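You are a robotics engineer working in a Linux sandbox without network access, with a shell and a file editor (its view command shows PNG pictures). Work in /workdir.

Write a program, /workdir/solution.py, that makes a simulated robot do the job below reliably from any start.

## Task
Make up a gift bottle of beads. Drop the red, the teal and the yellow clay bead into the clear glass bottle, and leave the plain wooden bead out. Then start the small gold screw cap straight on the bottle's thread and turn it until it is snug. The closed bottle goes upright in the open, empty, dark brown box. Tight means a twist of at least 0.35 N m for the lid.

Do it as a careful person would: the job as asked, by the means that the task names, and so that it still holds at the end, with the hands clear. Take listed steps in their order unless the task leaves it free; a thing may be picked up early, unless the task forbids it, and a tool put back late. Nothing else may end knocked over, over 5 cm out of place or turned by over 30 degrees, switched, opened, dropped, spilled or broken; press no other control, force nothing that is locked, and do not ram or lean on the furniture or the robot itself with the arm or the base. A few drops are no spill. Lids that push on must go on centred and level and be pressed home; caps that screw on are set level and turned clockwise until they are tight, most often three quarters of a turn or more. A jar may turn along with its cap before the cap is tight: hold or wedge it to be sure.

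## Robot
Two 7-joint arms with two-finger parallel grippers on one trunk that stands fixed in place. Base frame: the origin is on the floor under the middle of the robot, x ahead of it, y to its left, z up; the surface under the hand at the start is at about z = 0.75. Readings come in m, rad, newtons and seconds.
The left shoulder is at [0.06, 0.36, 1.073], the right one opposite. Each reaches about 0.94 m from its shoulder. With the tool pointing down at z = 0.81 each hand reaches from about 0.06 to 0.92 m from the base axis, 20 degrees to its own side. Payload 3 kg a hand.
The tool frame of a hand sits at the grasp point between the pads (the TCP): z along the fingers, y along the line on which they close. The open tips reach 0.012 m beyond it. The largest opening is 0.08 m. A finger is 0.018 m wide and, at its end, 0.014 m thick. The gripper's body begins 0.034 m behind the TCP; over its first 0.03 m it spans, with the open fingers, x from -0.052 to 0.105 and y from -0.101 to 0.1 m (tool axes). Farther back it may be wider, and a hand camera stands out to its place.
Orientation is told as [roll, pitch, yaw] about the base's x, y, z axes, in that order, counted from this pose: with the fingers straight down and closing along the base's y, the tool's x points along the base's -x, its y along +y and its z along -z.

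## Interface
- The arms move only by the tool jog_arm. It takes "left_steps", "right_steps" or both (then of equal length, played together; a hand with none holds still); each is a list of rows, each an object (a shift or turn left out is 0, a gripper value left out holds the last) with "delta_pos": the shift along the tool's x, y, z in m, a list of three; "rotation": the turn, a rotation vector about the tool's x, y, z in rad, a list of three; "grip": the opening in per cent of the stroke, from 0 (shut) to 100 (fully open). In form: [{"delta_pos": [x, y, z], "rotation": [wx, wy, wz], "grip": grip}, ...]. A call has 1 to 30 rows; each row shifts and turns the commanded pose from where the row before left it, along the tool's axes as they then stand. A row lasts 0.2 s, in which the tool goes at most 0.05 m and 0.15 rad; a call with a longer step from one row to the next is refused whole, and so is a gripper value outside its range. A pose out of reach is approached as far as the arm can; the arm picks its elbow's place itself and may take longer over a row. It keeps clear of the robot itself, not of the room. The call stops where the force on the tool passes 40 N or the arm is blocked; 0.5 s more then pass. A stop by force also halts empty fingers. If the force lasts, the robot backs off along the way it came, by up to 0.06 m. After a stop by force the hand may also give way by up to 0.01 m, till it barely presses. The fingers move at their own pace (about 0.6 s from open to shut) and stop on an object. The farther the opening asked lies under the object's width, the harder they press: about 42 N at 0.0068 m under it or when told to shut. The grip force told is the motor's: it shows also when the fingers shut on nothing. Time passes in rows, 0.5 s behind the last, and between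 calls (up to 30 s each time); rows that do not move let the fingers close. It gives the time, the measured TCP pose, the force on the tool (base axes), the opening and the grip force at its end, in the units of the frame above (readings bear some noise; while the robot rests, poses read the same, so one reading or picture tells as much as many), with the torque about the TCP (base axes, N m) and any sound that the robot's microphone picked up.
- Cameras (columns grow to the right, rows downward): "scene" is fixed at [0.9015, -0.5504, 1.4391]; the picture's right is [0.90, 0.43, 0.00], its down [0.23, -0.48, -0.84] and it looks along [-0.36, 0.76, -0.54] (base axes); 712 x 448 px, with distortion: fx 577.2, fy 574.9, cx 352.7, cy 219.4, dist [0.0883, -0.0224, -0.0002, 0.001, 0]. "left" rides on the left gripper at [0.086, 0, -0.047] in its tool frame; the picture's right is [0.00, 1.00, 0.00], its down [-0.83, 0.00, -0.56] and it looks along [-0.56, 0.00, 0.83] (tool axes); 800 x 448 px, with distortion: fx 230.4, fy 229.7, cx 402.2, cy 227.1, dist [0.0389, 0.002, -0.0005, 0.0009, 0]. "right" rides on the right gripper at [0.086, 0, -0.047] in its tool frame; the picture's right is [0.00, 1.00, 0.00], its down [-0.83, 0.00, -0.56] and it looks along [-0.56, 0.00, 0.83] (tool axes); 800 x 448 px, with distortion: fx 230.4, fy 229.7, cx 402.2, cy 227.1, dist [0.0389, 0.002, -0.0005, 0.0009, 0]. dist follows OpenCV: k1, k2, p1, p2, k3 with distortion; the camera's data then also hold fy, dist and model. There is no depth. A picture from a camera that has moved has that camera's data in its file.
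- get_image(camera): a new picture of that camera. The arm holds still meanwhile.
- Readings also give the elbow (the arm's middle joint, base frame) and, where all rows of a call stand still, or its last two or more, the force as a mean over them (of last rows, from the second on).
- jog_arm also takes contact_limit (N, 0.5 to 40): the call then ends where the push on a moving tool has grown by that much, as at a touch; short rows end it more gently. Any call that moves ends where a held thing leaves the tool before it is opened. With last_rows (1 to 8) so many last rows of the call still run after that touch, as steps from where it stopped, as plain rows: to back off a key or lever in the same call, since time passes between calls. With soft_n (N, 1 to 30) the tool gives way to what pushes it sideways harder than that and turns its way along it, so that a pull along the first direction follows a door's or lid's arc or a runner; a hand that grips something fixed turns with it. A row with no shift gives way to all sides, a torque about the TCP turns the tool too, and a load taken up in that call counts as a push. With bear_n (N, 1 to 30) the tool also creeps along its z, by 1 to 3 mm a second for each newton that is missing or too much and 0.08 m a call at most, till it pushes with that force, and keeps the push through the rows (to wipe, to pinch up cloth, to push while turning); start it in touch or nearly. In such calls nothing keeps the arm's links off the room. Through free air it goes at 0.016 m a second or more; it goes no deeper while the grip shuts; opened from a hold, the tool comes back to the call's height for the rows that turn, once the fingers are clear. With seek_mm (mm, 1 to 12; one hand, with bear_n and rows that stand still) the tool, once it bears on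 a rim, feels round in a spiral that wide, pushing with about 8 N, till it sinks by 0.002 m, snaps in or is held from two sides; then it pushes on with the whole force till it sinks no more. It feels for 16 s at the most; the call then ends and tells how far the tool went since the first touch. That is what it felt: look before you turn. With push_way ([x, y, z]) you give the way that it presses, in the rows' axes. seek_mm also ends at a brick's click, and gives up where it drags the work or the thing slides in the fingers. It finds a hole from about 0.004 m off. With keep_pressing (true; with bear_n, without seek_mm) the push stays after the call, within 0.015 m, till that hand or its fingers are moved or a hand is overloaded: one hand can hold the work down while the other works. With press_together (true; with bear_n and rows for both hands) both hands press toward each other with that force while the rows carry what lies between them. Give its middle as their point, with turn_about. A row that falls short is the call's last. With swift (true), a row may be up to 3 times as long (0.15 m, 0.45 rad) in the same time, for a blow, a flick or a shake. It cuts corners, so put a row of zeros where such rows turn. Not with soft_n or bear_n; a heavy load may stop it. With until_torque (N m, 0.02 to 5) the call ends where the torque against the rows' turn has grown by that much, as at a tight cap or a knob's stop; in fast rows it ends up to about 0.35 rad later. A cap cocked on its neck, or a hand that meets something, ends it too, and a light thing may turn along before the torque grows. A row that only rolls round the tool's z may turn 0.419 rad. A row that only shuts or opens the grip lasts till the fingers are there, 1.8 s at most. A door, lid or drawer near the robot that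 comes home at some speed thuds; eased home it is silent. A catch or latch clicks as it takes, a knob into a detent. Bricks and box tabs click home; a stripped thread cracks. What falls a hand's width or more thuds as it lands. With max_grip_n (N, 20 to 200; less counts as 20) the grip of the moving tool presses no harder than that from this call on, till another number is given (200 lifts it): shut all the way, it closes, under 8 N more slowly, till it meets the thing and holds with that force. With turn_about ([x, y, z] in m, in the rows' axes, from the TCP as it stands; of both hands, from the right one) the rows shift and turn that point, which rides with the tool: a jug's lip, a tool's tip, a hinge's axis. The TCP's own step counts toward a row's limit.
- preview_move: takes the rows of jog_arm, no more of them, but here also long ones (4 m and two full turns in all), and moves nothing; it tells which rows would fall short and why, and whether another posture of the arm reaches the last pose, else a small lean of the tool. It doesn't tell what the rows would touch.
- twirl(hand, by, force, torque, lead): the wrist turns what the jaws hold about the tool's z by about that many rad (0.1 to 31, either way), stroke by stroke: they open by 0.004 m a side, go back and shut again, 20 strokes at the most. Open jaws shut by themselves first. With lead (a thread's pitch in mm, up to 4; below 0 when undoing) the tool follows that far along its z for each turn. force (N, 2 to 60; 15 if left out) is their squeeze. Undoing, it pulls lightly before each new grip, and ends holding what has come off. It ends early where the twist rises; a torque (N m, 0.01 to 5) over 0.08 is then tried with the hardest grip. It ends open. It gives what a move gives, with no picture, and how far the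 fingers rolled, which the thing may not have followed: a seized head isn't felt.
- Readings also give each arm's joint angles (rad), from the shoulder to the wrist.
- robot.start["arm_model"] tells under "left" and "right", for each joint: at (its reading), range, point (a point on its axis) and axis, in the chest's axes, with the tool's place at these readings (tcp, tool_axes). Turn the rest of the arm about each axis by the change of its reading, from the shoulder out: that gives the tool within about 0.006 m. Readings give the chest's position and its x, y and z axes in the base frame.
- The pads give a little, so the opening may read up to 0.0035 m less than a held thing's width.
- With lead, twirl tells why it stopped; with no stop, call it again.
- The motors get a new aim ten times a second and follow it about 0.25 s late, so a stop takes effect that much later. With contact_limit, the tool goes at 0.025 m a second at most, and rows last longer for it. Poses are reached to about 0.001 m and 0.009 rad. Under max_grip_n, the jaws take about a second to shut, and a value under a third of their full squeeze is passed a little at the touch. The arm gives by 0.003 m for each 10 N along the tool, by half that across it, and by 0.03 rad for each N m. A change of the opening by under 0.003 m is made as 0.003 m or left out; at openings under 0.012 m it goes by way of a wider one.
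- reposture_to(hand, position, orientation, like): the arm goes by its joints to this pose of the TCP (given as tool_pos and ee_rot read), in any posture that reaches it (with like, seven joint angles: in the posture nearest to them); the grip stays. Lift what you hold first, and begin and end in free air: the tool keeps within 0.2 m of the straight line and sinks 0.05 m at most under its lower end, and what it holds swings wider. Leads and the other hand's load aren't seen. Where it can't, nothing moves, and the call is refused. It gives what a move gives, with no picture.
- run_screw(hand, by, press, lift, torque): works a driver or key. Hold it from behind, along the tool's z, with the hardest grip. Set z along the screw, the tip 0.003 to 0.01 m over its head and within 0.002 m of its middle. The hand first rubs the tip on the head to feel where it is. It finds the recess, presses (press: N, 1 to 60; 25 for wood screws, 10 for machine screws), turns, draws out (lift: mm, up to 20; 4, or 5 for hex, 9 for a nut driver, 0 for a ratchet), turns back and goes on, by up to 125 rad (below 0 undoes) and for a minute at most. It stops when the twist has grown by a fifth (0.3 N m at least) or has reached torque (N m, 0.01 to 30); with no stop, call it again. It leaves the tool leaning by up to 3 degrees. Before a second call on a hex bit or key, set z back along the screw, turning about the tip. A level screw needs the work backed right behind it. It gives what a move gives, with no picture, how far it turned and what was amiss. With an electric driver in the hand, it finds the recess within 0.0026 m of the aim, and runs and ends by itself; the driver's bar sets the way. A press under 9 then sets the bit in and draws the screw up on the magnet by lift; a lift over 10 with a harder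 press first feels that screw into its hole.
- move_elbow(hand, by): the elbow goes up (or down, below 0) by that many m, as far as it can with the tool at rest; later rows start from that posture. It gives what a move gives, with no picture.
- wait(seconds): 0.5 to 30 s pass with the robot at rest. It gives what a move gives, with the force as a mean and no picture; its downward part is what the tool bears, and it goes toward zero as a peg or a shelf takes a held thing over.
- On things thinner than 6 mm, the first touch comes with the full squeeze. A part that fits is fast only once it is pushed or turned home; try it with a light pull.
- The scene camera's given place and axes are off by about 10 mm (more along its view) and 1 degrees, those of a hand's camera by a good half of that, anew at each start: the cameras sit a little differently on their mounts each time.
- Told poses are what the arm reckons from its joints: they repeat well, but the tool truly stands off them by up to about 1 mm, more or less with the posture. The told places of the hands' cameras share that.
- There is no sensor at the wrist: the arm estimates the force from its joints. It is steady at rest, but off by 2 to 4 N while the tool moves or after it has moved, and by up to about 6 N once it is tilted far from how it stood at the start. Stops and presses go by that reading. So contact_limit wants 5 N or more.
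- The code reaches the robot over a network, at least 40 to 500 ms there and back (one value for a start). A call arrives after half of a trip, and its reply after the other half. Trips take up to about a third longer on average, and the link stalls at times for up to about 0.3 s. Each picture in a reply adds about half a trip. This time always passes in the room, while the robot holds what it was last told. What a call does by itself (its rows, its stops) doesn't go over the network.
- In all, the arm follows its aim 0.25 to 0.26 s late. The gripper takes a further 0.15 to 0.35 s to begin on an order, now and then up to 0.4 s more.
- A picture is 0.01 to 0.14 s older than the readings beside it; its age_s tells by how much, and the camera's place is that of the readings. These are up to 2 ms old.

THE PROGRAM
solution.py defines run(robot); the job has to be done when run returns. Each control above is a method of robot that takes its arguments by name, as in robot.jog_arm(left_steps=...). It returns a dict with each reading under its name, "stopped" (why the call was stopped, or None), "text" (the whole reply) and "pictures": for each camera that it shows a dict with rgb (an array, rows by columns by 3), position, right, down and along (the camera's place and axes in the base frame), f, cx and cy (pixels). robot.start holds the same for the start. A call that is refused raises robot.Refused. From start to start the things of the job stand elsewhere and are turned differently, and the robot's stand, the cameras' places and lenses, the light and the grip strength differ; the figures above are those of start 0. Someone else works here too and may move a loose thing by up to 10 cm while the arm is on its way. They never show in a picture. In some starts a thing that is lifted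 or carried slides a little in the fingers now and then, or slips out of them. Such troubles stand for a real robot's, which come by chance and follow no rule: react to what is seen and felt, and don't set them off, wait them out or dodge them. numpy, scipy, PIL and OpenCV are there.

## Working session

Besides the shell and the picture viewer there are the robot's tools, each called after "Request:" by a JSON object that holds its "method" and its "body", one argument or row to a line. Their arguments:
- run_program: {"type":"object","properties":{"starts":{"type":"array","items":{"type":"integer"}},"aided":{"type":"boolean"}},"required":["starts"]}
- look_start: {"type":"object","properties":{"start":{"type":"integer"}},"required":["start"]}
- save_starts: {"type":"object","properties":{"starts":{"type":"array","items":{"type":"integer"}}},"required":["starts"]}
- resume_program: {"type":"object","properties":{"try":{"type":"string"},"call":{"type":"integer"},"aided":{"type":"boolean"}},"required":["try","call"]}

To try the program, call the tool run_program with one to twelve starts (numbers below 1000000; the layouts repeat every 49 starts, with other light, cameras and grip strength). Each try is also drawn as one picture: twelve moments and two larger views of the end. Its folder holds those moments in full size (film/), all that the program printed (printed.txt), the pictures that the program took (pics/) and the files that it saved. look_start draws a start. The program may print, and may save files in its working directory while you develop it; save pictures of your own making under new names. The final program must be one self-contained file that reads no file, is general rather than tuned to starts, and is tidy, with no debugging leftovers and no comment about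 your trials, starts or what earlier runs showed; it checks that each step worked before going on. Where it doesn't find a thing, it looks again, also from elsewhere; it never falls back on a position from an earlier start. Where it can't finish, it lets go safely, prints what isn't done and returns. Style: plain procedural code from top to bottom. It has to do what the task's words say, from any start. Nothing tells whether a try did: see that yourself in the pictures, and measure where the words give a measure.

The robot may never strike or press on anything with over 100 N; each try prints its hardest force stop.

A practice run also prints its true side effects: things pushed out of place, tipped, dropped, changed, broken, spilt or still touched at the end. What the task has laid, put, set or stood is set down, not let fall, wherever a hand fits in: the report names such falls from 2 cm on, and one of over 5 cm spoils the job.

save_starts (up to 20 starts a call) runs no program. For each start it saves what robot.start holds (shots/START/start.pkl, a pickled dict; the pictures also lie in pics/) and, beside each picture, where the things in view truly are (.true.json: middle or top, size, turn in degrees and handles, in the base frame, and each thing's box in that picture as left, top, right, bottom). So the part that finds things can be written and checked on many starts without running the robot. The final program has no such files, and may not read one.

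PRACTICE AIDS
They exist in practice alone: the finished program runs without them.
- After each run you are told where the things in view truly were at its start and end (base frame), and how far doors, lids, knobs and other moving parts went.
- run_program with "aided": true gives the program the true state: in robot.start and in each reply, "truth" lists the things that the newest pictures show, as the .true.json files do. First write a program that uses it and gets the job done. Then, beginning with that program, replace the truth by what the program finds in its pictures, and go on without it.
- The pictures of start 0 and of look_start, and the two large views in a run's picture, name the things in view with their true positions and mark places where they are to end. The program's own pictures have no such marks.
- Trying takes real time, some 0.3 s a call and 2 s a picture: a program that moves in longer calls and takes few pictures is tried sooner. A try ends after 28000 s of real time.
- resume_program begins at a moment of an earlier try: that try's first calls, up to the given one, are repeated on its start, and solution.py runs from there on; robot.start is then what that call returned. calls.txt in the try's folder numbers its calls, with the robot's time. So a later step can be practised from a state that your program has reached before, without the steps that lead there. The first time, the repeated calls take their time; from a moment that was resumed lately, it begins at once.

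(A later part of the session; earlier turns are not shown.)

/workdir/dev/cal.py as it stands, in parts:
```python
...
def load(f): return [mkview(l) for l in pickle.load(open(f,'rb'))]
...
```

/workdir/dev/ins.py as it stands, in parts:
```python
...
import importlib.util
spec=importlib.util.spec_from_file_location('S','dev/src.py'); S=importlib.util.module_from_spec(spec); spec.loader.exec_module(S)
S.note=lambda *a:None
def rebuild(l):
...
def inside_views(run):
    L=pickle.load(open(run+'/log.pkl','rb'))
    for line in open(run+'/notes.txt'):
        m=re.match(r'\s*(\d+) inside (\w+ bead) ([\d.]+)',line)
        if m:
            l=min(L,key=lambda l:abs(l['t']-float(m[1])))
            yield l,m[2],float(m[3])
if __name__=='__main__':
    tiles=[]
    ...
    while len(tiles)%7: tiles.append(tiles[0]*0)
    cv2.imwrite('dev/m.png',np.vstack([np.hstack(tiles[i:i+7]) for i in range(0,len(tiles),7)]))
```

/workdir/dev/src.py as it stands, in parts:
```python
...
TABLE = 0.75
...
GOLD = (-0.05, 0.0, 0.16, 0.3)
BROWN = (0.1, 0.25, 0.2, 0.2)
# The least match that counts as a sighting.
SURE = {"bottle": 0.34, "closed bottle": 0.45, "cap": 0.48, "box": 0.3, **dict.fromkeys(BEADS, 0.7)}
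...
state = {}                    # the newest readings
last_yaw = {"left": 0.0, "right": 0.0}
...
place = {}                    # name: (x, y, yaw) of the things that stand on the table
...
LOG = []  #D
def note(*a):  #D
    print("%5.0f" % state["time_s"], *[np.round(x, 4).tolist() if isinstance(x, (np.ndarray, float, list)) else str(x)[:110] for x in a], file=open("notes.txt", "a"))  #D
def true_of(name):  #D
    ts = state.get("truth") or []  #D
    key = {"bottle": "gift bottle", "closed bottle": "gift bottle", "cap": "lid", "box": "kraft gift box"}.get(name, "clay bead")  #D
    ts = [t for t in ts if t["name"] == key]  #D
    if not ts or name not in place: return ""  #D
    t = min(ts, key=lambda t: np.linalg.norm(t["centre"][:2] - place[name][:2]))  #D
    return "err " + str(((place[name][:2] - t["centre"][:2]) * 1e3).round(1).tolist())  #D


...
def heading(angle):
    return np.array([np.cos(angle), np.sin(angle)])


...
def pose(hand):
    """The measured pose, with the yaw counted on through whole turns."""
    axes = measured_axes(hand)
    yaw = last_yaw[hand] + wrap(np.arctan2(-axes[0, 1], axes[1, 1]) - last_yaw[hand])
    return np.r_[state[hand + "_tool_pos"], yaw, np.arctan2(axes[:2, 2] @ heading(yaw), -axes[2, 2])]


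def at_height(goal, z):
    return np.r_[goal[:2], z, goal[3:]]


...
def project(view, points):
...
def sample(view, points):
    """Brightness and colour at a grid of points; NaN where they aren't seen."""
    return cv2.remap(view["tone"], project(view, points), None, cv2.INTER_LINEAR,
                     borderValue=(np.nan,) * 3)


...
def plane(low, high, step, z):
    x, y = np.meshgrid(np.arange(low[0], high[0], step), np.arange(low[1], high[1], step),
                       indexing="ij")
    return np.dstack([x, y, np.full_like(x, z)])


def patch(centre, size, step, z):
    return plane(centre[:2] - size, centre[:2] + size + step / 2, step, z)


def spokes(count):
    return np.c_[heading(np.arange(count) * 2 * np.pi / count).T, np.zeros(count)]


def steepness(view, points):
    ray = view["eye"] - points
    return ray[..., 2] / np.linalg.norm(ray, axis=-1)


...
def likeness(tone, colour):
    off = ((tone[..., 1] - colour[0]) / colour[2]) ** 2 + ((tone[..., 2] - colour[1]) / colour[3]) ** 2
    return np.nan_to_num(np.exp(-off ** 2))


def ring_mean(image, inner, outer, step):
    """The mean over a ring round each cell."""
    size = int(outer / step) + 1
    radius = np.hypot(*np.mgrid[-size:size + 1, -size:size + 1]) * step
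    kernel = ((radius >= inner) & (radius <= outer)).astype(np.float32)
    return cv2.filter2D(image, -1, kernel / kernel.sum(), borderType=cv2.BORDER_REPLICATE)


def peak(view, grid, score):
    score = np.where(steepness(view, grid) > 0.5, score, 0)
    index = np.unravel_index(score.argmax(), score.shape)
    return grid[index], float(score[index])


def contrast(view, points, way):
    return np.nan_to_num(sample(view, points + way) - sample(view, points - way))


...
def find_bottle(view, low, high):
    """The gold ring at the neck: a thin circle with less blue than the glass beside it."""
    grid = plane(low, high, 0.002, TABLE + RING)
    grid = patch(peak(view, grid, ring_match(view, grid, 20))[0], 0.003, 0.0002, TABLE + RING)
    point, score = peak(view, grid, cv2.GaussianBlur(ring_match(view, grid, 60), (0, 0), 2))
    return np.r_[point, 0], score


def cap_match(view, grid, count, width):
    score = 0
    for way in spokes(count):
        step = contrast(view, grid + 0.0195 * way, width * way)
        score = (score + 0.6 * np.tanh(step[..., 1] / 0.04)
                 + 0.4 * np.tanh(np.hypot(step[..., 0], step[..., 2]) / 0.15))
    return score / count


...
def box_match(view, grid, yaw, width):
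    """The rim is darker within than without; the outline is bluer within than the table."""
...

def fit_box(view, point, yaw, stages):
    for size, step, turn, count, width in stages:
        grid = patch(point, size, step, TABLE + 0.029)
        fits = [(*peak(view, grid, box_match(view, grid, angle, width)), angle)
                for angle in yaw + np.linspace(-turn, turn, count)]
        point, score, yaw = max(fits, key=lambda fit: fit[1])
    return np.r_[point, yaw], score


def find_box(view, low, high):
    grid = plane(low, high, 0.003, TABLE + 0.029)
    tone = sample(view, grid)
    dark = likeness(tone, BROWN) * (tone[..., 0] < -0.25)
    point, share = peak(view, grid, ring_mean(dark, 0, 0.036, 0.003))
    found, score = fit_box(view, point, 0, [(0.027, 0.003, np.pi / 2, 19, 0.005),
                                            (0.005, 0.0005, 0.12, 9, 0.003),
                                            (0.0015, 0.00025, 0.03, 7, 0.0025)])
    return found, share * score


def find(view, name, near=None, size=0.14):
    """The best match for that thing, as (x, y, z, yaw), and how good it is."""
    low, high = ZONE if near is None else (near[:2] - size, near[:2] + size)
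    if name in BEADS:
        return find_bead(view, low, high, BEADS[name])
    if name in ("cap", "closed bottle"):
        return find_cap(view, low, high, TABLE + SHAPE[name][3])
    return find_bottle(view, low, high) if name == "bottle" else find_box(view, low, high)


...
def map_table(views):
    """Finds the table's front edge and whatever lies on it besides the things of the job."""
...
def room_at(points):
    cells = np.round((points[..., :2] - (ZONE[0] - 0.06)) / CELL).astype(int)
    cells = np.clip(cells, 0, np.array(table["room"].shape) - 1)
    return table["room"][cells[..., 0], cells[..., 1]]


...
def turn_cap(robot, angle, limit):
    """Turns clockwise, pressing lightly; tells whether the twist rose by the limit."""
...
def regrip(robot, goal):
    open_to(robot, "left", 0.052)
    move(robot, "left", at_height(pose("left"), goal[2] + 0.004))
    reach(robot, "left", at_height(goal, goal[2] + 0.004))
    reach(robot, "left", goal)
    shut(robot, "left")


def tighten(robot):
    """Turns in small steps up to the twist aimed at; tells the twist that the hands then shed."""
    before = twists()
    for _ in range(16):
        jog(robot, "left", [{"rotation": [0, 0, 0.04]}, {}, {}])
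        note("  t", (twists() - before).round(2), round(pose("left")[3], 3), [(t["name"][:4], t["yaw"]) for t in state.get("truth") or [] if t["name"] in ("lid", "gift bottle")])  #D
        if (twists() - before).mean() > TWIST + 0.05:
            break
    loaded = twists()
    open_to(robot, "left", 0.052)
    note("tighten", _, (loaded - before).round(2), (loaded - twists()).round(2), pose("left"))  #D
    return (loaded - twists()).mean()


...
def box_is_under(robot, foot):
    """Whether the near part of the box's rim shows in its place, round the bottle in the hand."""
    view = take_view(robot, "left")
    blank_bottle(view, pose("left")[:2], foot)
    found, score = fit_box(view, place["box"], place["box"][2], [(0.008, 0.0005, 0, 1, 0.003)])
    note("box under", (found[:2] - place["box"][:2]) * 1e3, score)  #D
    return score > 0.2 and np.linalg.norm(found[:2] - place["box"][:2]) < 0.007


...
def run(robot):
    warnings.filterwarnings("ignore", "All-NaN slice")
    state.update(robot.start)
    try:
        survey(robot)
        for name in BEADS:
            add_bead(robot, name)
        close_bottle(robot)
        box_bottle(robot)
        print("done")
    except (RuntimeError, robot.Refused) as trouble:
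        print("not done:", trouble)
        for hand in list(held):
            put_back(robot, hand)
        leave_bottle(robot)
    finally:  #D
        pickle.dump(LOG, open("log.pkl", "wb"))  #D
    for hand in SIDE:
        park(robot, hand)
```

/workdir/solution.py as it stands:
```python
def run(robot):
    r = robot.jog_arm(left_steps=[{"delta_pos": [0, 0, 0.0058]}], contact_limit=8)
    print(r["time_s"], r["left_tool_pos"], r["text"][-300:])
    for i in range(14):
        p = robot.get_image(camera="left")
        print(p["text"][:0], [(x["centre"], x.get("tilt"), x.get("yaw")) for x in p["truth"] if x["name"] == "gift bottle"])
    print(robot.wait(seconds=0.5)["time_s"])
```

```bash
cd /workdir && python - <<'E'
s=open('dev/src.py').read()
def rep(a,b):
    global s
    assert s.count(a)==1,(s.count(a),a)
    s=s.replace(a,b)
rep('''[(t["name"][:4], t["yaw"]) for t in state.get("truth") or [] if t["name"] in ("lid", "gift bottle")])  #D''','''state["left_finger_gap"], state["left_ft_force"])  #D''')
rep('''    state.update(robot.start)
''','''    robot = Recorder(robot)  #D
    state.update(robot.start)
''')
rep('''        pickle.dump(LOG, open("log.pkl", "wb"))  #D
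''','''        pickle.dump(LOG, open("log.pkl", "wb"))  #D
        pickle.dump(robot.replies, open("replies.pkl", "wb"))  #D
''')
rep('''def true_of(name):  #D
''','''RESUME = None  #D
class Recorder:  #D
    def __init__(self, robot):  #D
        self.robot, self.Refused = robot, robot.Refused  #D
        self.old = pickle.load(open("/workdir/runs/%s/replies.pkl" % RESUME[0], "rb"))[:RESUME[1] + 1] if RESUME else []  #D
        self.start = self.old[0][1] if RESUME else robot.start  #D
        self.replies = [("start", self.start)]  #D
    def __getattr__(self, name):  #D
        def call(**k):  #D
            if len(self.replies) < len(self.old):  #D
                kind, reply = self.old[len(self.replies)]  #D
                assert kind == name, (len(self.replies), kind, name)  #D
            else: reply = getattr(self.robot, name)(**k)  #D
            self.replies.append((name, reply))  #D
            state["call"] = len(self.replies) - 1  #D
            return reply  #D
        return call  #D
def true_of(name):  #D
''')
rep('''    print("%5.0f" % state["time_s"], *[''','''    print("%4.0f #%d" % (state["time_s"], state["call"]), *[''')
open('dev/src.py','w').write(s)
s=open('dev/ins.py').read()
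s=s.replace(r"(\d+) inside",r"(\d+) (?:#\d+ )?inside")
open('dev/ins.py','w').write(s)
E
cat > dev/build.py <<'E'
import sys,re
# build.py | build.py final | build.py RUN CALL | build.py drv FILE
s=open('dev/src.py').read()
a=sys.argv[1:]
if a==['final']:
    s=''.join(l for l in s.splitlines(True) if not l.rstrip().endswith('#D')).replace('#F ','')
elif a and a[0]=='drv':
    s+='\n'+open(a[1]).read()
elif a:
    s=s.replace('RESUME = None','RESUME = (%r, %s)'%(a[0],a[1]))
open('solution.py','w').write(s); compile(s,'solution.py','exec')
E
tail -n 8 runs/019_start2/notes.txt | cut -c1-200; tail -n 8 runs/019_start0/notes.txt | cut -c1-200; tail -n 3 runs/019_start2/calls.txt
cat > dev/d1.py <<'E'
def run(robot):
    state.update(robot.start); state["call"]=0
    last_yaw["left"]=1.0
    print(tighten(robot))
    print(open("notes.txt").read())
E
python dev/build.py drv dev/d1.py
```

```text
  209 grasp cap left [0.719, -0.0001, 0.7655, -2.0707, 0.0] gap 0.0389 F 25.0
  225 grasp cap left [0.7187, -0.0006, 0.7655, -0.4999, 0.0] gap 0.0386 F 24.8
  243 hold look (array([ 0.6255, -0.1305,  0.8608,  0.    ]), 0.5008589219372143) [0.6257, -0.1301, 0.0]
  250 hold [0.6249, -0.132, 0.8035, -1.9556, -1.5408] [0.6245, -0.1328, 0.804, -1.957, -1.5442] 0.0643 24.6
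  252 see bottle [0.6253, -0.1307, 0.0] s 0.50 d 0.7 err [-0.7, -0.7]
  259 touch [0.6248, -0.131, 0.8931, 0.888, 0.001] stopped in row 8 (left hand): the force on the tool changed by as much as was asked; the commanded pose now li 0.0386
  263 seek [0.6259, -0.1303, 0.8837, 0.887, -0.011] [1.1, 0.7, -9.4] stopped in row 3 (left hand): it sank and bears again, or is held from two sides; the commanded pose is now th [0.7, 0.2, -1.8]
  268 turn [0.6263, -0.1305, 0.883, -0.407, -0.004] [0.2, 0.5, 1.7] [0.16, -0.3] 0.0386 stopped in row 14 (left hand): the torque grew by the amount asked; the commanded pose is now the measured one
  227 grasp cap left [0.6705, 0.0506, 0.7655, -0.4689, 0.0] gap 0.0384 F 42.1
  244 grasp cap left [0.6703, 0.0506, 0.7655, 1.1019, 0.0] gap 0.0388 F 41.7
  260 hold look (array([ 0.5934, -0.1625,  0.8608,  0.    ]), 0.4749336355602662) [0.5928, -0.1619, 0.0]
  268 hold [0.592, -0.1637, 0.8035, -1.9856, -1.5408] [0.5916, -0.1643, 0.8035, -1.988, -1.5432] 0.065 42.1
  270 see bottle [0.5926, -0.1611, 0.0] s 0.52 d 0.8 err [-0.4, 0.9]
  276 touch [0.593, -0.1622, 0.8838, 0.831, 0.002] stopped in row 9 (left hand): the force on the tool changed by as much as was asked; the commanded pose now li 0.0388
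  282 turn [0.5927, -0.1629, 0.8821, -1.567, 0.004] [-3.6, -0.1, 6.7] [0.03, 0.68] 0.0388 None
  289 turn [0.5928, -0.1622, 0.8808, -3.5742, 0.003] [-2.2, 1.8, -1.6] [-0.21, 0.43] 0.0388 stopped in row 22 (left hand): the torque grew by the amount asked; the commanded pose is now the measured o
156 275.5 s jog_arm
157 277.1 s jog_arm
158 278.5 s jog_arm
```

Request:
{"method": "resume_program", "body": {
  "try": "019_start2",
  "call": 157,
  "aided": true
}}

```text
start 2: the program ran to its end; ended at 301 s after 17 calls; force stops 0; side effects: gift bottle is still touched; picture: runs/023_start2/film.png
truly, at the start (base frame, m): clay bead middle [0.615, 0.094, 0.758], turned 103.0 degrees; gift bottle middle [0.667, -0.119, 0.814], turned 89.0 degrees; clay bead middle [0.612, -0.326, 0.758], turned -175.0 degrees; clay bead middle [0.778, -0.078, 0.758], turned 99.0 degrees; kraft gift box inside top [0.71, 0.248, 0.752], turned -62.0 degrees; kraft gift box middle [0.71, 0.248, 0.765], turned -62.0 degrees; lid middle [0.72, 0.0, 0.758], turned 0.0 degrees; wooden plaque middle [0.865, 0.115, 0.756], turned -90.0 degrees
truly, at the end (base frame, m): clay bead middle [0.615, -0.116, 0.762], turned 125.0 degrees; gift bottle middle [0.626, -0.13, 0.814], turned 88.0 degrees; clay bead middle [0.619, -0.136, 0.764], turned -29.0 degrees; clay bead middle [0.614, -0.12, 0.778], turned -18.0 degrees; kraft gift box inside top [0.71, 0.248, 0.752], turned -62.0 degrees; lid middle [0.626, -0.13, 0.875], turned -32.0 degrees; badge front middle [0.87, -0.13, 0.754], turned -90.0 degrees; wood bead middle [0.64, -0.38, 0.758], turned 0.0 degrees; badge back middle [0.87, -0.21, 0.753], turned -90.0 degrees; badge front middle [0.93, -0.13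, 0.754], turned -90.0 degrees; badge back middle [0.93, -0.21, 0.753], turned -90.0 degrees; plain card middle [0.9, -0.32, 0.75], turned -90.0 degrees; wooden plaque middle [0.865, 0.115, 0.756], turned -90.0 degrees; wooden rosette middle [0.96, -0.01, 0.754], turned -90.0 degrees; badge front middle [0.99, -0.13, 0.754], turned -90.0 degrees; badge back middle [0.99, -0.21, 0.753], turned -90.0 degrees
0.035
 278 #0   t [-0.05, 0.04] 0.852 0.0389 [1.8, -0.7, -0.2]
 280 #0   t [-0.03, 0.05] 0.806 0.0389 [1.4, -0.8, 0.7]
 281 #0   t [-0.03, 0.04] 0.768 0.0389 [0.7, -1.2, 1.5]
 283 #0   t [-0.1, 0.02] 0.724 0.0389 [0.2, -0.9, 0.1]
 284 #0   t [-0.04, 0.02] 0.691 0.0389 [0.2, -1.1, 0.8]
 285 #0   t [-0.12, 0.03] 0.651 0.0389 [-0.2, -0.3, 0.0]
 287 #0   t [-0.13, 0.03] 0.607 0.0389 [-0.1, -0.6, 0.4]
 288 #0   t [-0.06, 0.03] 0.567 0.0389 [0.0, -1.0, 0.7]
 290 #0   t [-0.05, 0.05] 0.531 0.0389 [0.3, -1.0, 0.7]
 291 #0   t [-0.07, 0.03] 0.484 0.0389 [0.3, -0.8, 0.8]
 292 #0   t [0.01, 0.02] 0.445 0.0389 [-0.3, -1.0, 0.5]
 294 #0   t [0.01, 0.01] 0.41 0.0389 [0.0, -1.0, 0.0]
 295 #0   t [0.03, 0.02] 0.37 0.0389 [-0.1, -1.3, -0.6]
 297 #0   t [0.03, 0.04] 0.325 0.0389 [-0.5, -0.6, 0.0]
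 298 #0   t [0.06, 0.03] 0.292 0.0389 [-0.1, -1.9, -0.3]
 299 #0   t [0.05, 0.02] 0.251 0.0389 [1.0, -1.2, 0.2]
 301 #0 tighten 15 [0.05, 0.02] [0.06, 0.01] [0.6256, -0.1307, 0.882, 0.242, -0.002]
```

```bash
cd /workdir && cat > dev/d1.py <<'E'
def run(robot):
    state.update(robot.start); state["call"]=0
    last_yaw["left"]=1.0
    goal=pose("left")
    for _ in range(3):
        risen = turn_cap(robot, 4.8, 0.25)
        regrip(robot, at_height(goal, RIM + 0.0035))
        if risen:
            twist = tighten(robot)
            if twist > 0.2:
                regrip(robot, at_height(goal, RIM + 0.0035))
                tighten(robot)
                break
            regrip(robot, at_height(goal, RIM + 0.0035))
    print(open("notes.txt").read())
E
python dev/build.py drv dev/d1.py
```

```text
(no output)
```

Request:
{"method": "resume_program", "body": {
  "try": "019_start2",
  "call": 157,
  "aided": true
}}

```text
start 2: the program ran to its end; ended at 352 s after 49 calls; force stops 0; side effects: gift bottle is still touched; picture: runs/024_start2/film.png
truly, at the start (base frame, m): clay bead middle [0.615, 0.094, 0.758], turned 103.0 degrees; gift bottle middle [0.667, -0.119, 0.814], turned 89.0 degrees; clay bead middle [0.612, -0.326, 0.758], turned -175.0 degrees; clay bead middle [0.778, -0.078, 0.758], turned 99.0 degrees; kraft gift box inside top [0.71, 0.248, 0.752], turned -62.0 degrees; kraft gift box middle [0.71, 0.248, 0.765], turned -62.0 degrees; lid middle [0.72, 0.0, 0.758], turned 0.0 degrees; wooden plaque middle [0.865, 0.115, 0.756], turned -90.0 degrees
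truly, at the end (base frame, m): clay bead middle [0.616, -0.116, 0.762], turned 124.0 degrees; gift bottle middle [0.626, -0.131, 0.814], turned 88.0 degrees; clay bead middle [0.619, -0.137, 0.764], turned -29.0 degrees; clay bead middle [0.614, -0.12, 0.778], turned -18.0 degrees; kraft gift box inside top [0.71, 0.248, 0.752], turned -62.0 degrees; lid middle [0.626, -0.131, 0.874], turned 173.0 degrees; badge front middle [0.87, -0.13, 0.754], turned -90.0 degrees; badge back middle [0.87, -0.21, 0.753], turned -90.0 degrees; badge front middle [0.93, -0.13, 0.754], turned -90.0 degrees; badge back middle [0.93, -0.21, 0.753], turned -90.0 degrees; plain card middle [0.9, -0.32, 0.75], turned -90.0 degrees; wooden plaque middle [0.865, 0.115, 0.756], turned -90.0 degrees; wooden rosette middle [0.96, -0.01, 0.754], turned -90.0 degrees; badge front middle [0.99, -0.13, 0.754], turned -90.0 degrees; badge back middle [0.99, -0.21, 0.753], turned -90.0 degrees; kraft gift box middle [0.71, 0.248, 0.765], turned -62.0 degrees
 283 #0 turn [0.6263, -0.1302, 0.8808, -1.51, -0.004] [-2.7, 1.0, 9.0] [-0.03, -0.2] 0.0389 None
 285 #0 turn [0.6262, -0.1301, 0.8806, -1.817, -0.003] [-1.2, 0.3, 0.9] [0.06, -0.18] 0.0389 stopped in row 4 (left hand): the torque grew by the amount asked; the commanded pose is now the measured one
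 298 #0   t [0.09, 0.03] 0.855 0.0386 [0.4, -2.0, -1.1]
 300 #0   t [0.02, 0.02] 0.81 0.0386 [-0.2, -2.0, -0.2]
 301 #0   t [0.11, 0.03] 0.777 0.0386 [-1.0, -1.9, -1.0]
 302 #0   t [0.14, 0.02] 0.736 0.0386 [-0.5, -1.8, -0.7]
 304 #0   t [0.19, 0.01] 0.696 0.0386 [-0.2, -0.9, -0.8]
 305 #0   t [0.16, 0.06] 0.651 0.0386 [0.7, -0.9, -0.6]
 307 #0   t [0.21, 0.14] 0.614 0.0386 [0.6, -0.7, -0.6]
 308 #0   t [0.32, 0.14] 0.576 0.0386 [0.3, -0.8, -0.1]
 309 #0   t [0.42, 0.22] 0.539 0.0386 [1.0, -1.4, -0.3]
 311 #0   t [0.29, 0.27] 0.504 0.0386 [0.9, -0.9, -0.6]
 312 #0   t [0.19, 0.33] 0.464 0.0386 [0.2, -0.6, -0.3]
 314 #0   t [0.28, 0.39] 0.421 0.0386 [0.7, -0.9, -0.7]
 315 #0   t [0.34, 0.46] 0.384 0.0386 [0.5, -0.8, 0.2]
 316 #0   t [0.44, 0.5] 0.351 0.0386 [0.3, -0.6, -0.6]
 318 #0   t [0.46, 0.55] 0.309 0.0386 [0.0, -0.3, -0.8]
 319 #0   t [0.62, 0.6] 0.268 0.0386 [0.3, -0.1, -0.4]
 321 #0 tighten 15 [0.62, 0.6] [0.57, 0.75] [0.626, -0.1306, 0.8816, 0.251, -0.004]
 330 #0   t [0.36, 0.41] 0.854 0.0386 [3.5, -1.5, -0.8]
 332 #0   t [0.19, 0.42] 0.82 0.0384 [2.9, -1.4, -1.4]
 333 #0   t [0.3, 0.61] 0.784 0.0384 [4.3, -2.0, -0.5]
 335 #0   t [0.19, 0.64] 0.74 0.0386 [3.9, -2.2, -0.2]
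 336 #0   t [0.27, 0.67] 0.703 0.0386 [4.2, -0.6, 0.2]
 337 #0   t [0.35, 0.65] 0.662 0.0389 [3.2, -2.1, -0.1]
 339 #0   t [0.32, 0.68] 0.622 0.0389 [3.0, -1.9, 0.4]
 340 #0   t [0.32, 0.68] 0.581 0.0389 [1.3, -0.7, -0.5]
 342 #0   t [0.3, 0.43] 0.539 0.0389 [2.3, -0.7, -0.7]
 343 #0   t [0.2, 0.38] 0.496 0.0389 [2.7, -3.0, -1.1]
 344 #0   t [0.05, 0.3] 0.457 0.0389 [1.6, -3.2, -0.1]
 346 #0   t [0.08, 0.26] 0.417 0.0386 [1.4, -4.4, -0.1]
 347 #0   t [0.34, 0.46] 0.379 0.0386 [3.0, -3.1, -0.1]
 349 #0   t [0.56, 0.47] 0.346 0.0384 [3.7, -3.5, 0.2]
 350 #0   t [0.61, 0.59] 0.302 0.0384 [3.2, -1.3, -0.5]
 352 #0 tighten 14 [0.61, 0.59] [0.7, 0.74] [0.6245, -0.1301, 0.8811, 0.285, -0.004]
```

```bash
cd /workdir && cat > dev/rect.py <<'E'
import sys; sys.path.insert(0,'dev')
from ins import *
def tiles(run,name,t0,t1,size,step,z,tone=False):
    L=pickle.load(open(run+'/log.pkl','rb')); out=[]
    for l in L:
        c=[t for t in l['truth'] or [] if t['name']==name]
        if not c or not t0<l['t']<t1: continue
        v=rebuild(l); P=np.r_[c[0]['centre'][:2],z]
        if S.steepness(v,P)<0.5: continue
        g=S.patch(P,size,step,z)[:200,:200]
        im=cv2.remap(l['lens']['rgb'][...,::-1].copy(),S.project(v,g),None,cv2.INTER_CUBIC)
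        t=np.nan_to_num(S.sample(v,g)); im2=np.clip(128+t*[100,400,250],0,255).astype('u1')
        cv2.putText(im,'%.0f st%.2f'%(l['t'],S.steepness(v,P)),(3,15),0,0.5,(0,0,255),1); out.append(np.vstack([im,im2]))
    return out
def show(T,n=8):
    while len(T)%n: T.append(T[0]*0)
    cv2.imwrite('dev/m.png',np.vstack([np.hstack(T[i:i+n]) for i in range(0,len(T),n)]))
if __name__=='__main__':
    a=tiles('runs/019_start5','lid',170,290,0.04,0.0004,0.766)[:8]; a+= [a[0]*0]*(8-len(a))
    show(a+tiles('runs/019_start1','gift bottle',65,130,0.1,0.001,0.783)[:8])
E
python dev/rect.py
```

```text
(no output)
```

View /workdir/dev/m.png

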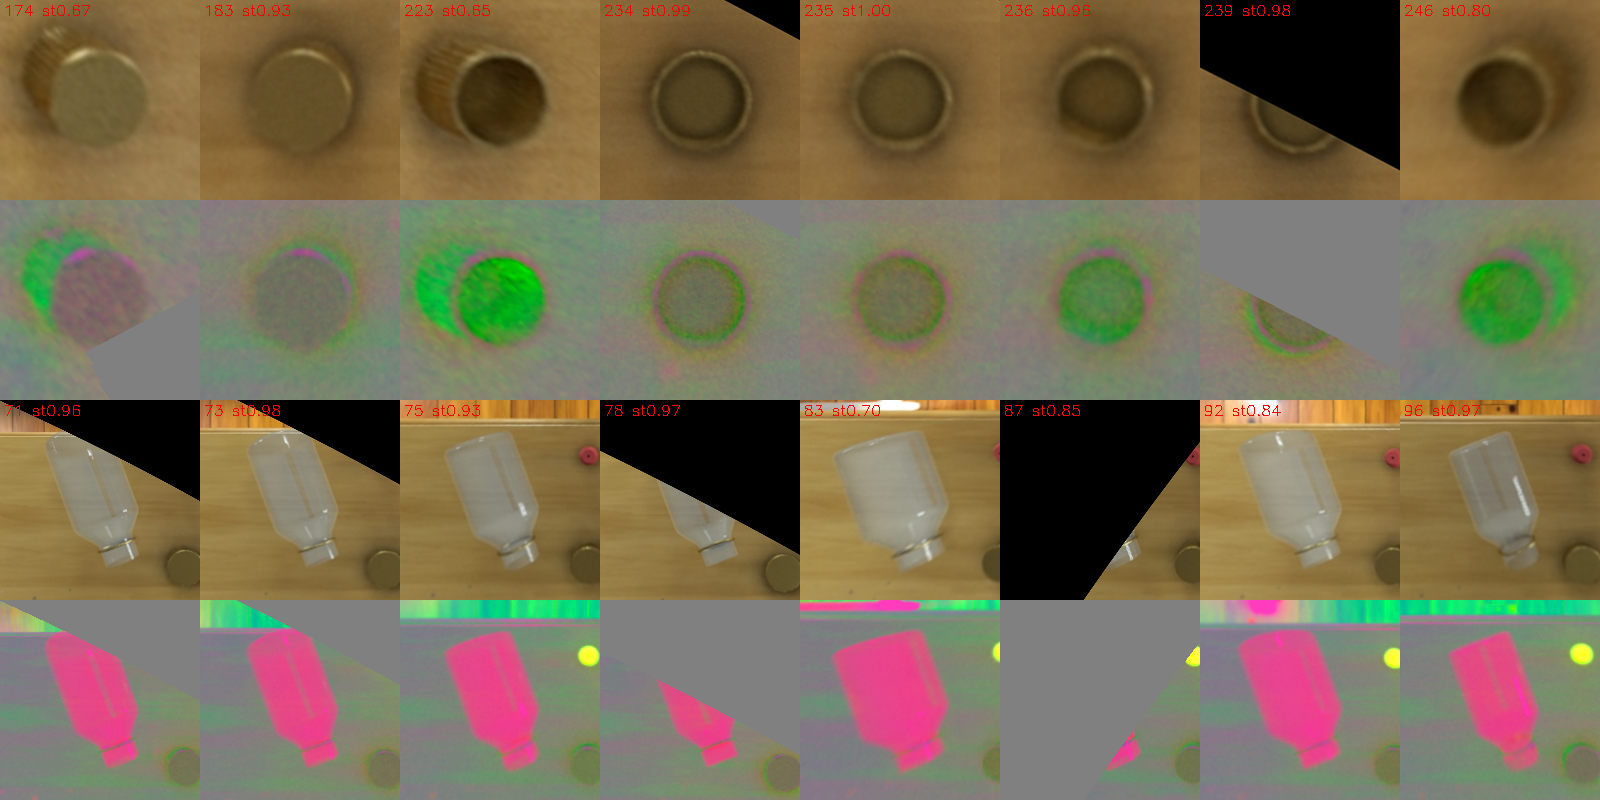

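```bash
cd /workdir && cp dev/src.py dev/src_v1.py && python - <<'E'
s=open('dev/src.py').read()
def rep(a,b):
    global s
    assert s.count(a)==1,(s.count(a),a)
    s=s.replace(a,b)
rep('''BROWN = (0.1, 0.25, 0.2, 0.2)
''','''DARK_GOLD = (0.05, -0.05, 0.25, 0.35)
BROWN = (0.1, 0.25, 0.2, 0.2)
GLASS = (-0.12, 0.38, 0.16, 0.22)
''')
rep('''def cap_match(view, grid, count, width):''','''def hollow_match(view, grid, count):
    return np.mean([np.tanh(contrast(view, grid + 0.017 * way, 0.0017 * way)[..., 0] / 0.2)
                    for way in spokes(count)], 0)


def find_upturned_cap(view, low, high):
    """A bright rim round a dark gold hollow."""
    grid = plane(low, high, 0.0015, TABLE + 0.0155)
    gold = ring_mean(likeness(sample(view, grid), DARK_GOLD), 0, 0.021, 0.0015)
    point, _ = peak(view, grid, gold * hollow_match(view, grid, 16))
    grid = patch(point, 0.002, 0.00025, point[2])
    point, score = peak(view, grid, hollow_match(view, grid, 48))
    return np.r_[point, 0], score


def cap_match(view, grid, count, width):''')
rep('''def fit_box(view, point, yaw, stages):
    for size, step, turn, count, width in stages:
        grid = patch(point, size, step, TABLE + 0.029)
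        fits = [(*peak(view, grid, box_match(view, grid, angle, width)), angle)
''','''def fit_outline(view, match, point, yaw, stages):
    for size, step, turn, count, width in stages:
        grid = patch(point, size, step, point[2])
        fits = [(*peak(view, grid, match(view, grid, angle, width)), angle)
''')
rep('''    found, score = fit_box(view, point, 0, [(0.027, 0.003, np.pi / 2, 19, 0.005),
                                            (0.005, 0.0005, 0.12, 9, 0.003),
                                            (0.0015, 0.00025, 0.03, 7, 0.0025)])
    return found, share * score
''','''    found, score = fit_outline(view, box_match, point, 0, [
        (0.027, 0.003, np.pi / 2, 19, 0.005), (0.005, 0.0005, 0.12, 9, 0.003),
        (0.0015, 0.00025, 0.03, 7, 0.0025)])
    return found, share * score


def glass_match(view, grid, yaw, width):
    """The outline of a bottle that lies with its foot toward yaw is bluer within than without."""
    foot, side = np.r_[heading(yaw), 0], np.r_[heading(yaw + np.pi / 2), 0]
    score = 0
    for along, across, angle in ((0.064, 0.008, 0), (0.064, 0.024, 0), (0.05, 0.033, 1.57),
                                 (0.015, 0.033, 1.57), (-0.018, 0.033, 1.57),
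                                 (-0.031, 0.029, 2.2), (-0.04, 0.022, 2.2)):
        for axes in (np.array([foot, side]), np.array([foot, -side])):
            step = contrast(view, grid + [along, across] @ axes, width * heading(angle) @ axes)
            score = score - np.tanh(step[..., 2] / 0.15)
    return score / 14


def find_fallen_bottle(view, low, high):
    grid = plane(low, high, 0.003, TABLE + 0.033)
    glass = likeness(sample(view, grid), GLASS) * (room_at(grid) > 0)
    point, share = peak(view, grid, ring_mean(glass, 0, 0.028, 0.003))
    found, score = fit_outline(view, glass_match, point, 0, [
        (0.036, 0.003, np.pi, 37, 0.007), (0.006, 0.001, 0.12, 9, 0.004)])
    return found, min(2 * share, 1) * score
''')
rep('''    return find_bottle(view, low, high) if name == "bottle" else find_box(view, low, high)
''','''    return {"bottle": find_bottle, "fallen bottle": find_fallen_bottle, "box": find_box,
            "upturned cap": find_upturned_cap}[name](view, low, high)
''')
rep('''    found, score = fit_box(view, place["box"], place["box"][2], [(0.008, 0.0005, 0, 1, 0.003)])
''','''    found, score = fit_outline(view, box_match, np.r_[place["box"][:2], TABLE + 0.029],
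                               place["box"][2], [(0.008, 0.0005, 0, 1, 0.003)])
''')
open('dev/src.py','w').write(s)
E
cat > dev/ups.py <<'E'
import sys; sys.path.insert(0,'dev')
from ins import *
def load(run):
    L=pickle.load(open(run+'/log.pkl','rb')); m={l['hand']:l['mount'] for l in L}
    for l in L: l['mount']=m[l['hand']]
    S.place.clear(); S.place.update(next(l['place'] for l in L if l['place'])); S.state.update(time_s=0,call=0)
    S.map_table([rebuild(l) for l in L[:10]])
    return L
if __name__=='__main__':
  run,tn,t0,t1=sys.argv[1:5]
  for l in load(run):
    if not float(t0)<l['t']<float(t1): continue
    c=[t for t in l['truth'] if t['name']==tn]
    v=rebuild(l); out=[]
    for n in sys.argv[5:]:
        f,s=S.find(v,n); out.append('%s %.2f %s %.2f'%(n[:6],s,((f[:2]-c[0]['centre'][:2])*1e3).round(1) if c else f[:2].round(2),f[3]))
    print('%.0f'%l['t'],c and (c[0]['tilt'],'st %.2f'%S.steepness(v,np.array(c[0]['centre']))),out)
E
python dev/ups.py runs/019_start5 lid 0 300 cap "upturned cap"; python dev/ups.py runs/019_start1 "gift bottle" 0 300 bottle "fallen bottle"; rm -f map.png
```

```text
6 (0, 'st 0.73') ['cap 0.78 [0.2 0.3] 0.00', 'upturn 0.46 [191.  159.5] 0.00']
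8 (0, 'st 0.86') ['cap 0.80 [-0.3  0.3] 0.00', 'upturn 0.62 [188.  145.2] 0.00']
13 (0, 'st 0.87') ['cap 0.73 [-0.3  0. ] 0.00', 'upturn 0.63 [188. 146.] 0.00']
17 (0, 'st 0.91') ['cap 0.68 [-1.  1.] 0.00', 'upturn 0.53 [189.2 135.5] 0.00']
19 (0, 'st 0.96') ['cap 0.75 [-0.3  0.3] 0.00', 'upturn 0.49 [190.2 144.5] 0.00']
24 [] ['cap 0.65 [0.67 0.05] 0.00', 'upturn 0.51 [0.67 0.05] 0.00']
27 (0, 'st 0.75') ['cap 0.37 [ 171.  -172.5] 0.00', 'upturn 0.38 [-166.3 -440. ] 0.00']
31 (0, 'st 0.75') ['cap 0.82 [-0.8  1.5] 0.00', 'upturn 0.46 [200.2 121.7] 0.00']
33 (0, 'st 0.91') ['cap 0.62 [-1.   0.5] 0.00', 'upturn 0.56 [189.  134.2] 0.00']
36 (0, 'st 0.87') ['cap 0.76 [-0.3  0.8] 0.00', 'upturn 0.48 [210.2 138. ] 0.00']
60 (0, 'st 0.97') ['cap 0.37 [143.3  42.8] 0.00', 'upturn 0.51 [209.7 133.7] 0.00']
78 (0, 'st 0.80') ['cap 0.85 [-1.3 -0.2] 0.00', 'upturn 0.36 [14.  12.2] 0.00']
81 (0, 'st 0.97') ['cap 0.81 [-0.5  1. ] 0.00', 'upturn 0.49 [189.5 134. ] 0.00']
96 (0, 'st 0.71') ['cap 0.81 [-0.3  0.8] 0.00', 'upturn 0.43 [ -89.3 -371. ] 0.00']
98 (0, 'st 0.64') ['cap 0.82 [-0.3  1. ] 0.00', 'upturn 0.43 [ -89.5 -369.3] 0.00']
101 (0, 'st 0.71') ['cap 0.83 [-0.  1.] 0.00', 'upturn 0.40 [ -89.  -370.8] 0.00']
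113 (0, 'st 0.68') ['cap 0.46 [0.2 0.8] 0.00', 'upturn 0.60 [121.7  49. ] 0.00']
132 (0, 'st 0.72') ['cap 0.81 [-0.3  1. ] 0.00', 'upturn 0.41 [ -89.8 -371. ] 0.00']
135 (0, 'st 0.66') ['cap 0.83 [0.7 1. ] 0.00', 'upturn 0.43 [ -90.  -370.8] 0.00']
140 (0, 'st 0.72') ['cap 0.81 [-0.  1.] 0.00', 'upturn 0.43 [ -89.5 -372.8] 0.00']
145 [] ['cap 0.35 [ 0.89 -0.21] 0.00', 'upturn 0.47 [ 0.78 -0.33] 0.00']
163 (0, 'st 0.72') ['cap 0.80 [-0.3  0.8] 0.00', 'upturn 0.52 [98.5 59.2] 0.00']
167 (0, 'st 0.66') ['cap 0.81 [0.5 1.3] 0.00', 'upturn 0.44 [ -90. -372.] 0.00']
170 (0, 'st 0.72') ['cap 0.80 [-0.3  0.8] 0.00', 'upturn 0.36 [-168.5    2.7] 0.00']
174 (0, 'st 0.68') ['cap 0.68 [-0.8  0.5] 0.00', 'upturn 0.21 [-140.   -85.3] 0.00']
183 (0, 'st 0.93') ['cap 0.66 [-0.   0.5] 0.00', 'upturn 0.59 [189.  136.2] 0.00']
223 (180, 'st 0.66') ['cap 0.34 [-81. -41.] 0.00', 'upturn 0.98 [1.  0.5] 0.00']
234 (180, 'st 0.99') ['cap 0.33 [0.5 1.3] 0.00', 'upturn 0.97 [-0.   0.2] 0.00']
235 (180, 'st 1.00') ['cap 0.45 [0.7 1. ] 0.00', 'upturn 0.93 [-0. -0.] 0.00']
236 (180, 'st 0.96') ['cap 0.35 [ -81.8 -373.8] 0.00', 'upturn 0.92 [0.2 0.5] 0.00']
239 (180, 'st 0.98') ['cap 0.32 [ -67.5 -358. ] 0.00', 'upturn 0.38 [ -25.3 -421.5] 0.00']
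246 (180, 'st 0.81') ['cap 0.30 [-84.8   7.5] 0.00', 'upturn 0.97 [ 1.2 -0. ] 0.00']
249 (180, 'st 0.96') ['cap 0.35 [-78.8 399.5] 0.00', 'upturn 0.93 [-0.8  0.7] 0.00']
254 (180, 'st 0.96') ['cap 0.35 [ -78.3 -216.5] 0.00', 'upturn 0.95 [0.5 0.2] 0.00']
257 (180, 'st 0.93') ['cap 0.35 [ -1.8 312.3] 0.00', 'upturn 0.93 [-0.3  0.5] 0.00']
259 (180, 'st 1.00') ['cap 0.40 [0.7 0.5] 0.00', 'upturn 0.94 [0.2 0.7] 0.00']
269 [] ['cap 0.33 [ 0.77 -0.59] 0.00', 'upturn 0.99 [0.61 0.1 ] 0.00']
271 (180, 'st 0.72') ['cap 0.37 [ 289.7 -223.2] 0.00', 'upturn 0.36 [-106.5 -493. ] 0.00']
275 (180, 'st 0.71') ['cap 0.35 [ 232.2 -223.5] 0.00', 'upturn 0.98 [0.5 0.7] 0.00']
278 (180, 'st 0.93') ['cap 0.41 [ -3.3 315. ] 0.00', 'upturn 0.92 [0.5 0.5] 0.00']
282 (180, 'st 0.82') ['cap 0.31 [ 25.  -47.5] 0.00', 'upturn 0.99 [ 0.5 -0.5] 0.00']
8 (0, 'st 0.63') ['bottle 0.52 [0.4 0.4] 0.00', 'fallen 0.69 [ 14. -19.] -1.11']
11 (0, 'st 0.75') ['bottle 0.28 [-0.   0.8] 0.00', 'fallen 0.54 [16. -8.] 2.62']
14 (0, 'st 0.77') ['bottle 0.50 [0.2 0.8] 0.00', 'fallen 0.67 [3. 1.] -0.75']
17 (0, 'st 0.87') ['bottle 0.49 [-0.2  0. ] 0.00', 'fallen 0.78 [25.  4.] -3.06']
20 (0, 'st 0.91') ['bottle 0.57 [0.2 0.6] 0.00', 'fallen 0.77 [ 10. -23.] 2.21']
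27 (0, 'st 0.60') ['bottle 0.40 [0.2 1.2] 0.00', 'fallen 0.73 [17. 30.] 1.14']
29 (0, 'st 0.71') ['bottle 0.08 [-173.6 -209.8] 0.00', 'fallen 0.78 [ 145. -233.] -3.08']
32 (0, 'st 0.71') ['bottle 0.52 [ 0.4 -0.6] 0.00', 'fallen 0.74 [-1.  4.] 1.19']
34 (0, 'st 0.88') ['bottle 0.55 [-0.4  0.2] 0.00', 'fallen 0.78 [24.  2.] -2.94']
38 (0, 'st 0.87') ['bottle 0.53 [-0.  -0.8] 0.00', 'fallen 0.72 [12. 30.] -1.95']
60 (0, 'st 0.89') ['bottle 0.46 [-1.2  1. ] 0.00', 'fallen 0.69 [ 34. -19.] 2.62']
71 (90, 'st 0.96') ['bottle 0.17 [186.8   6.4] 0.00', 'fallen 0.71 [-10.  -6.] -2.73']
73 (90, 'st 0.98') ['bottle 0.28 [149.2  -8.8] 0.00', 'fallen 0.83 [-7. -3.] -2.82']
75 (90, 'st 0.93') ['bottle 0.09 [-82.8  61. ] 0.00', 'fallen 0.98 [-1. -3.] -2.79']
78 (90, 'st 0.97') ['bottle 0.30 [167.2 -18.4] 0.00', 'fallen 0.46 [1. 0.] 0.64']
83 (90, 'st 0.70') ['bottle 0.30 [ 20.8 149.8] 0.00', 'fallen 0.65 [  2. -14.] -2.73']
87 (90, 'st 0.85') ['bottle 0.28 [152.  31.] 0.00', 'fallen 0.80 [-111.  376.] 1.69']
92 (90, 'st 0.84') ['bottle 0.13 [190. 208.] 0.00', 'fallen 0.71 [-5. -5.] -2.85']
96 (90, 'st 0.97') ['bottle 0.09 [-91.4  -1.8] 0.00', 'fallen 0.98 [-1. -1.] -2.79']
98 (90, 'st 0.93') ['bottle 0.18 [151.6 446.2] 0.00', 'fallen 0.53 [-1. -4.] 0.32']
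107 (90, 'st 0.69') ['bottle 0.07 [ -88.8 -246.2] 0.00', 'fallen 0.75 [ 5. 15.] -2.85']
111 (90, 'st 0.82') ['bottle 0.09 [ -89.4 -157.4] 0.00', 'fallen 0.78 [ 227. -222.] -3.11']
116 (90, 'st 0.81') ['bottle 0.17 [ -86.2 -106.8] 0.00', 'fallen 0.82 [-1.  4.] -2.76']
120 (90, 'st 0.97') ['bottle 0.30 [32.8 62.6] 0.00', 'fallen 0.97 [-1. -1.] -2.79']
123 (90, 'st 0.91') ['bottle 0.32 [56.  24.8] 0.00', 'fallen 0.55 [2. 1.] 0.64']
```

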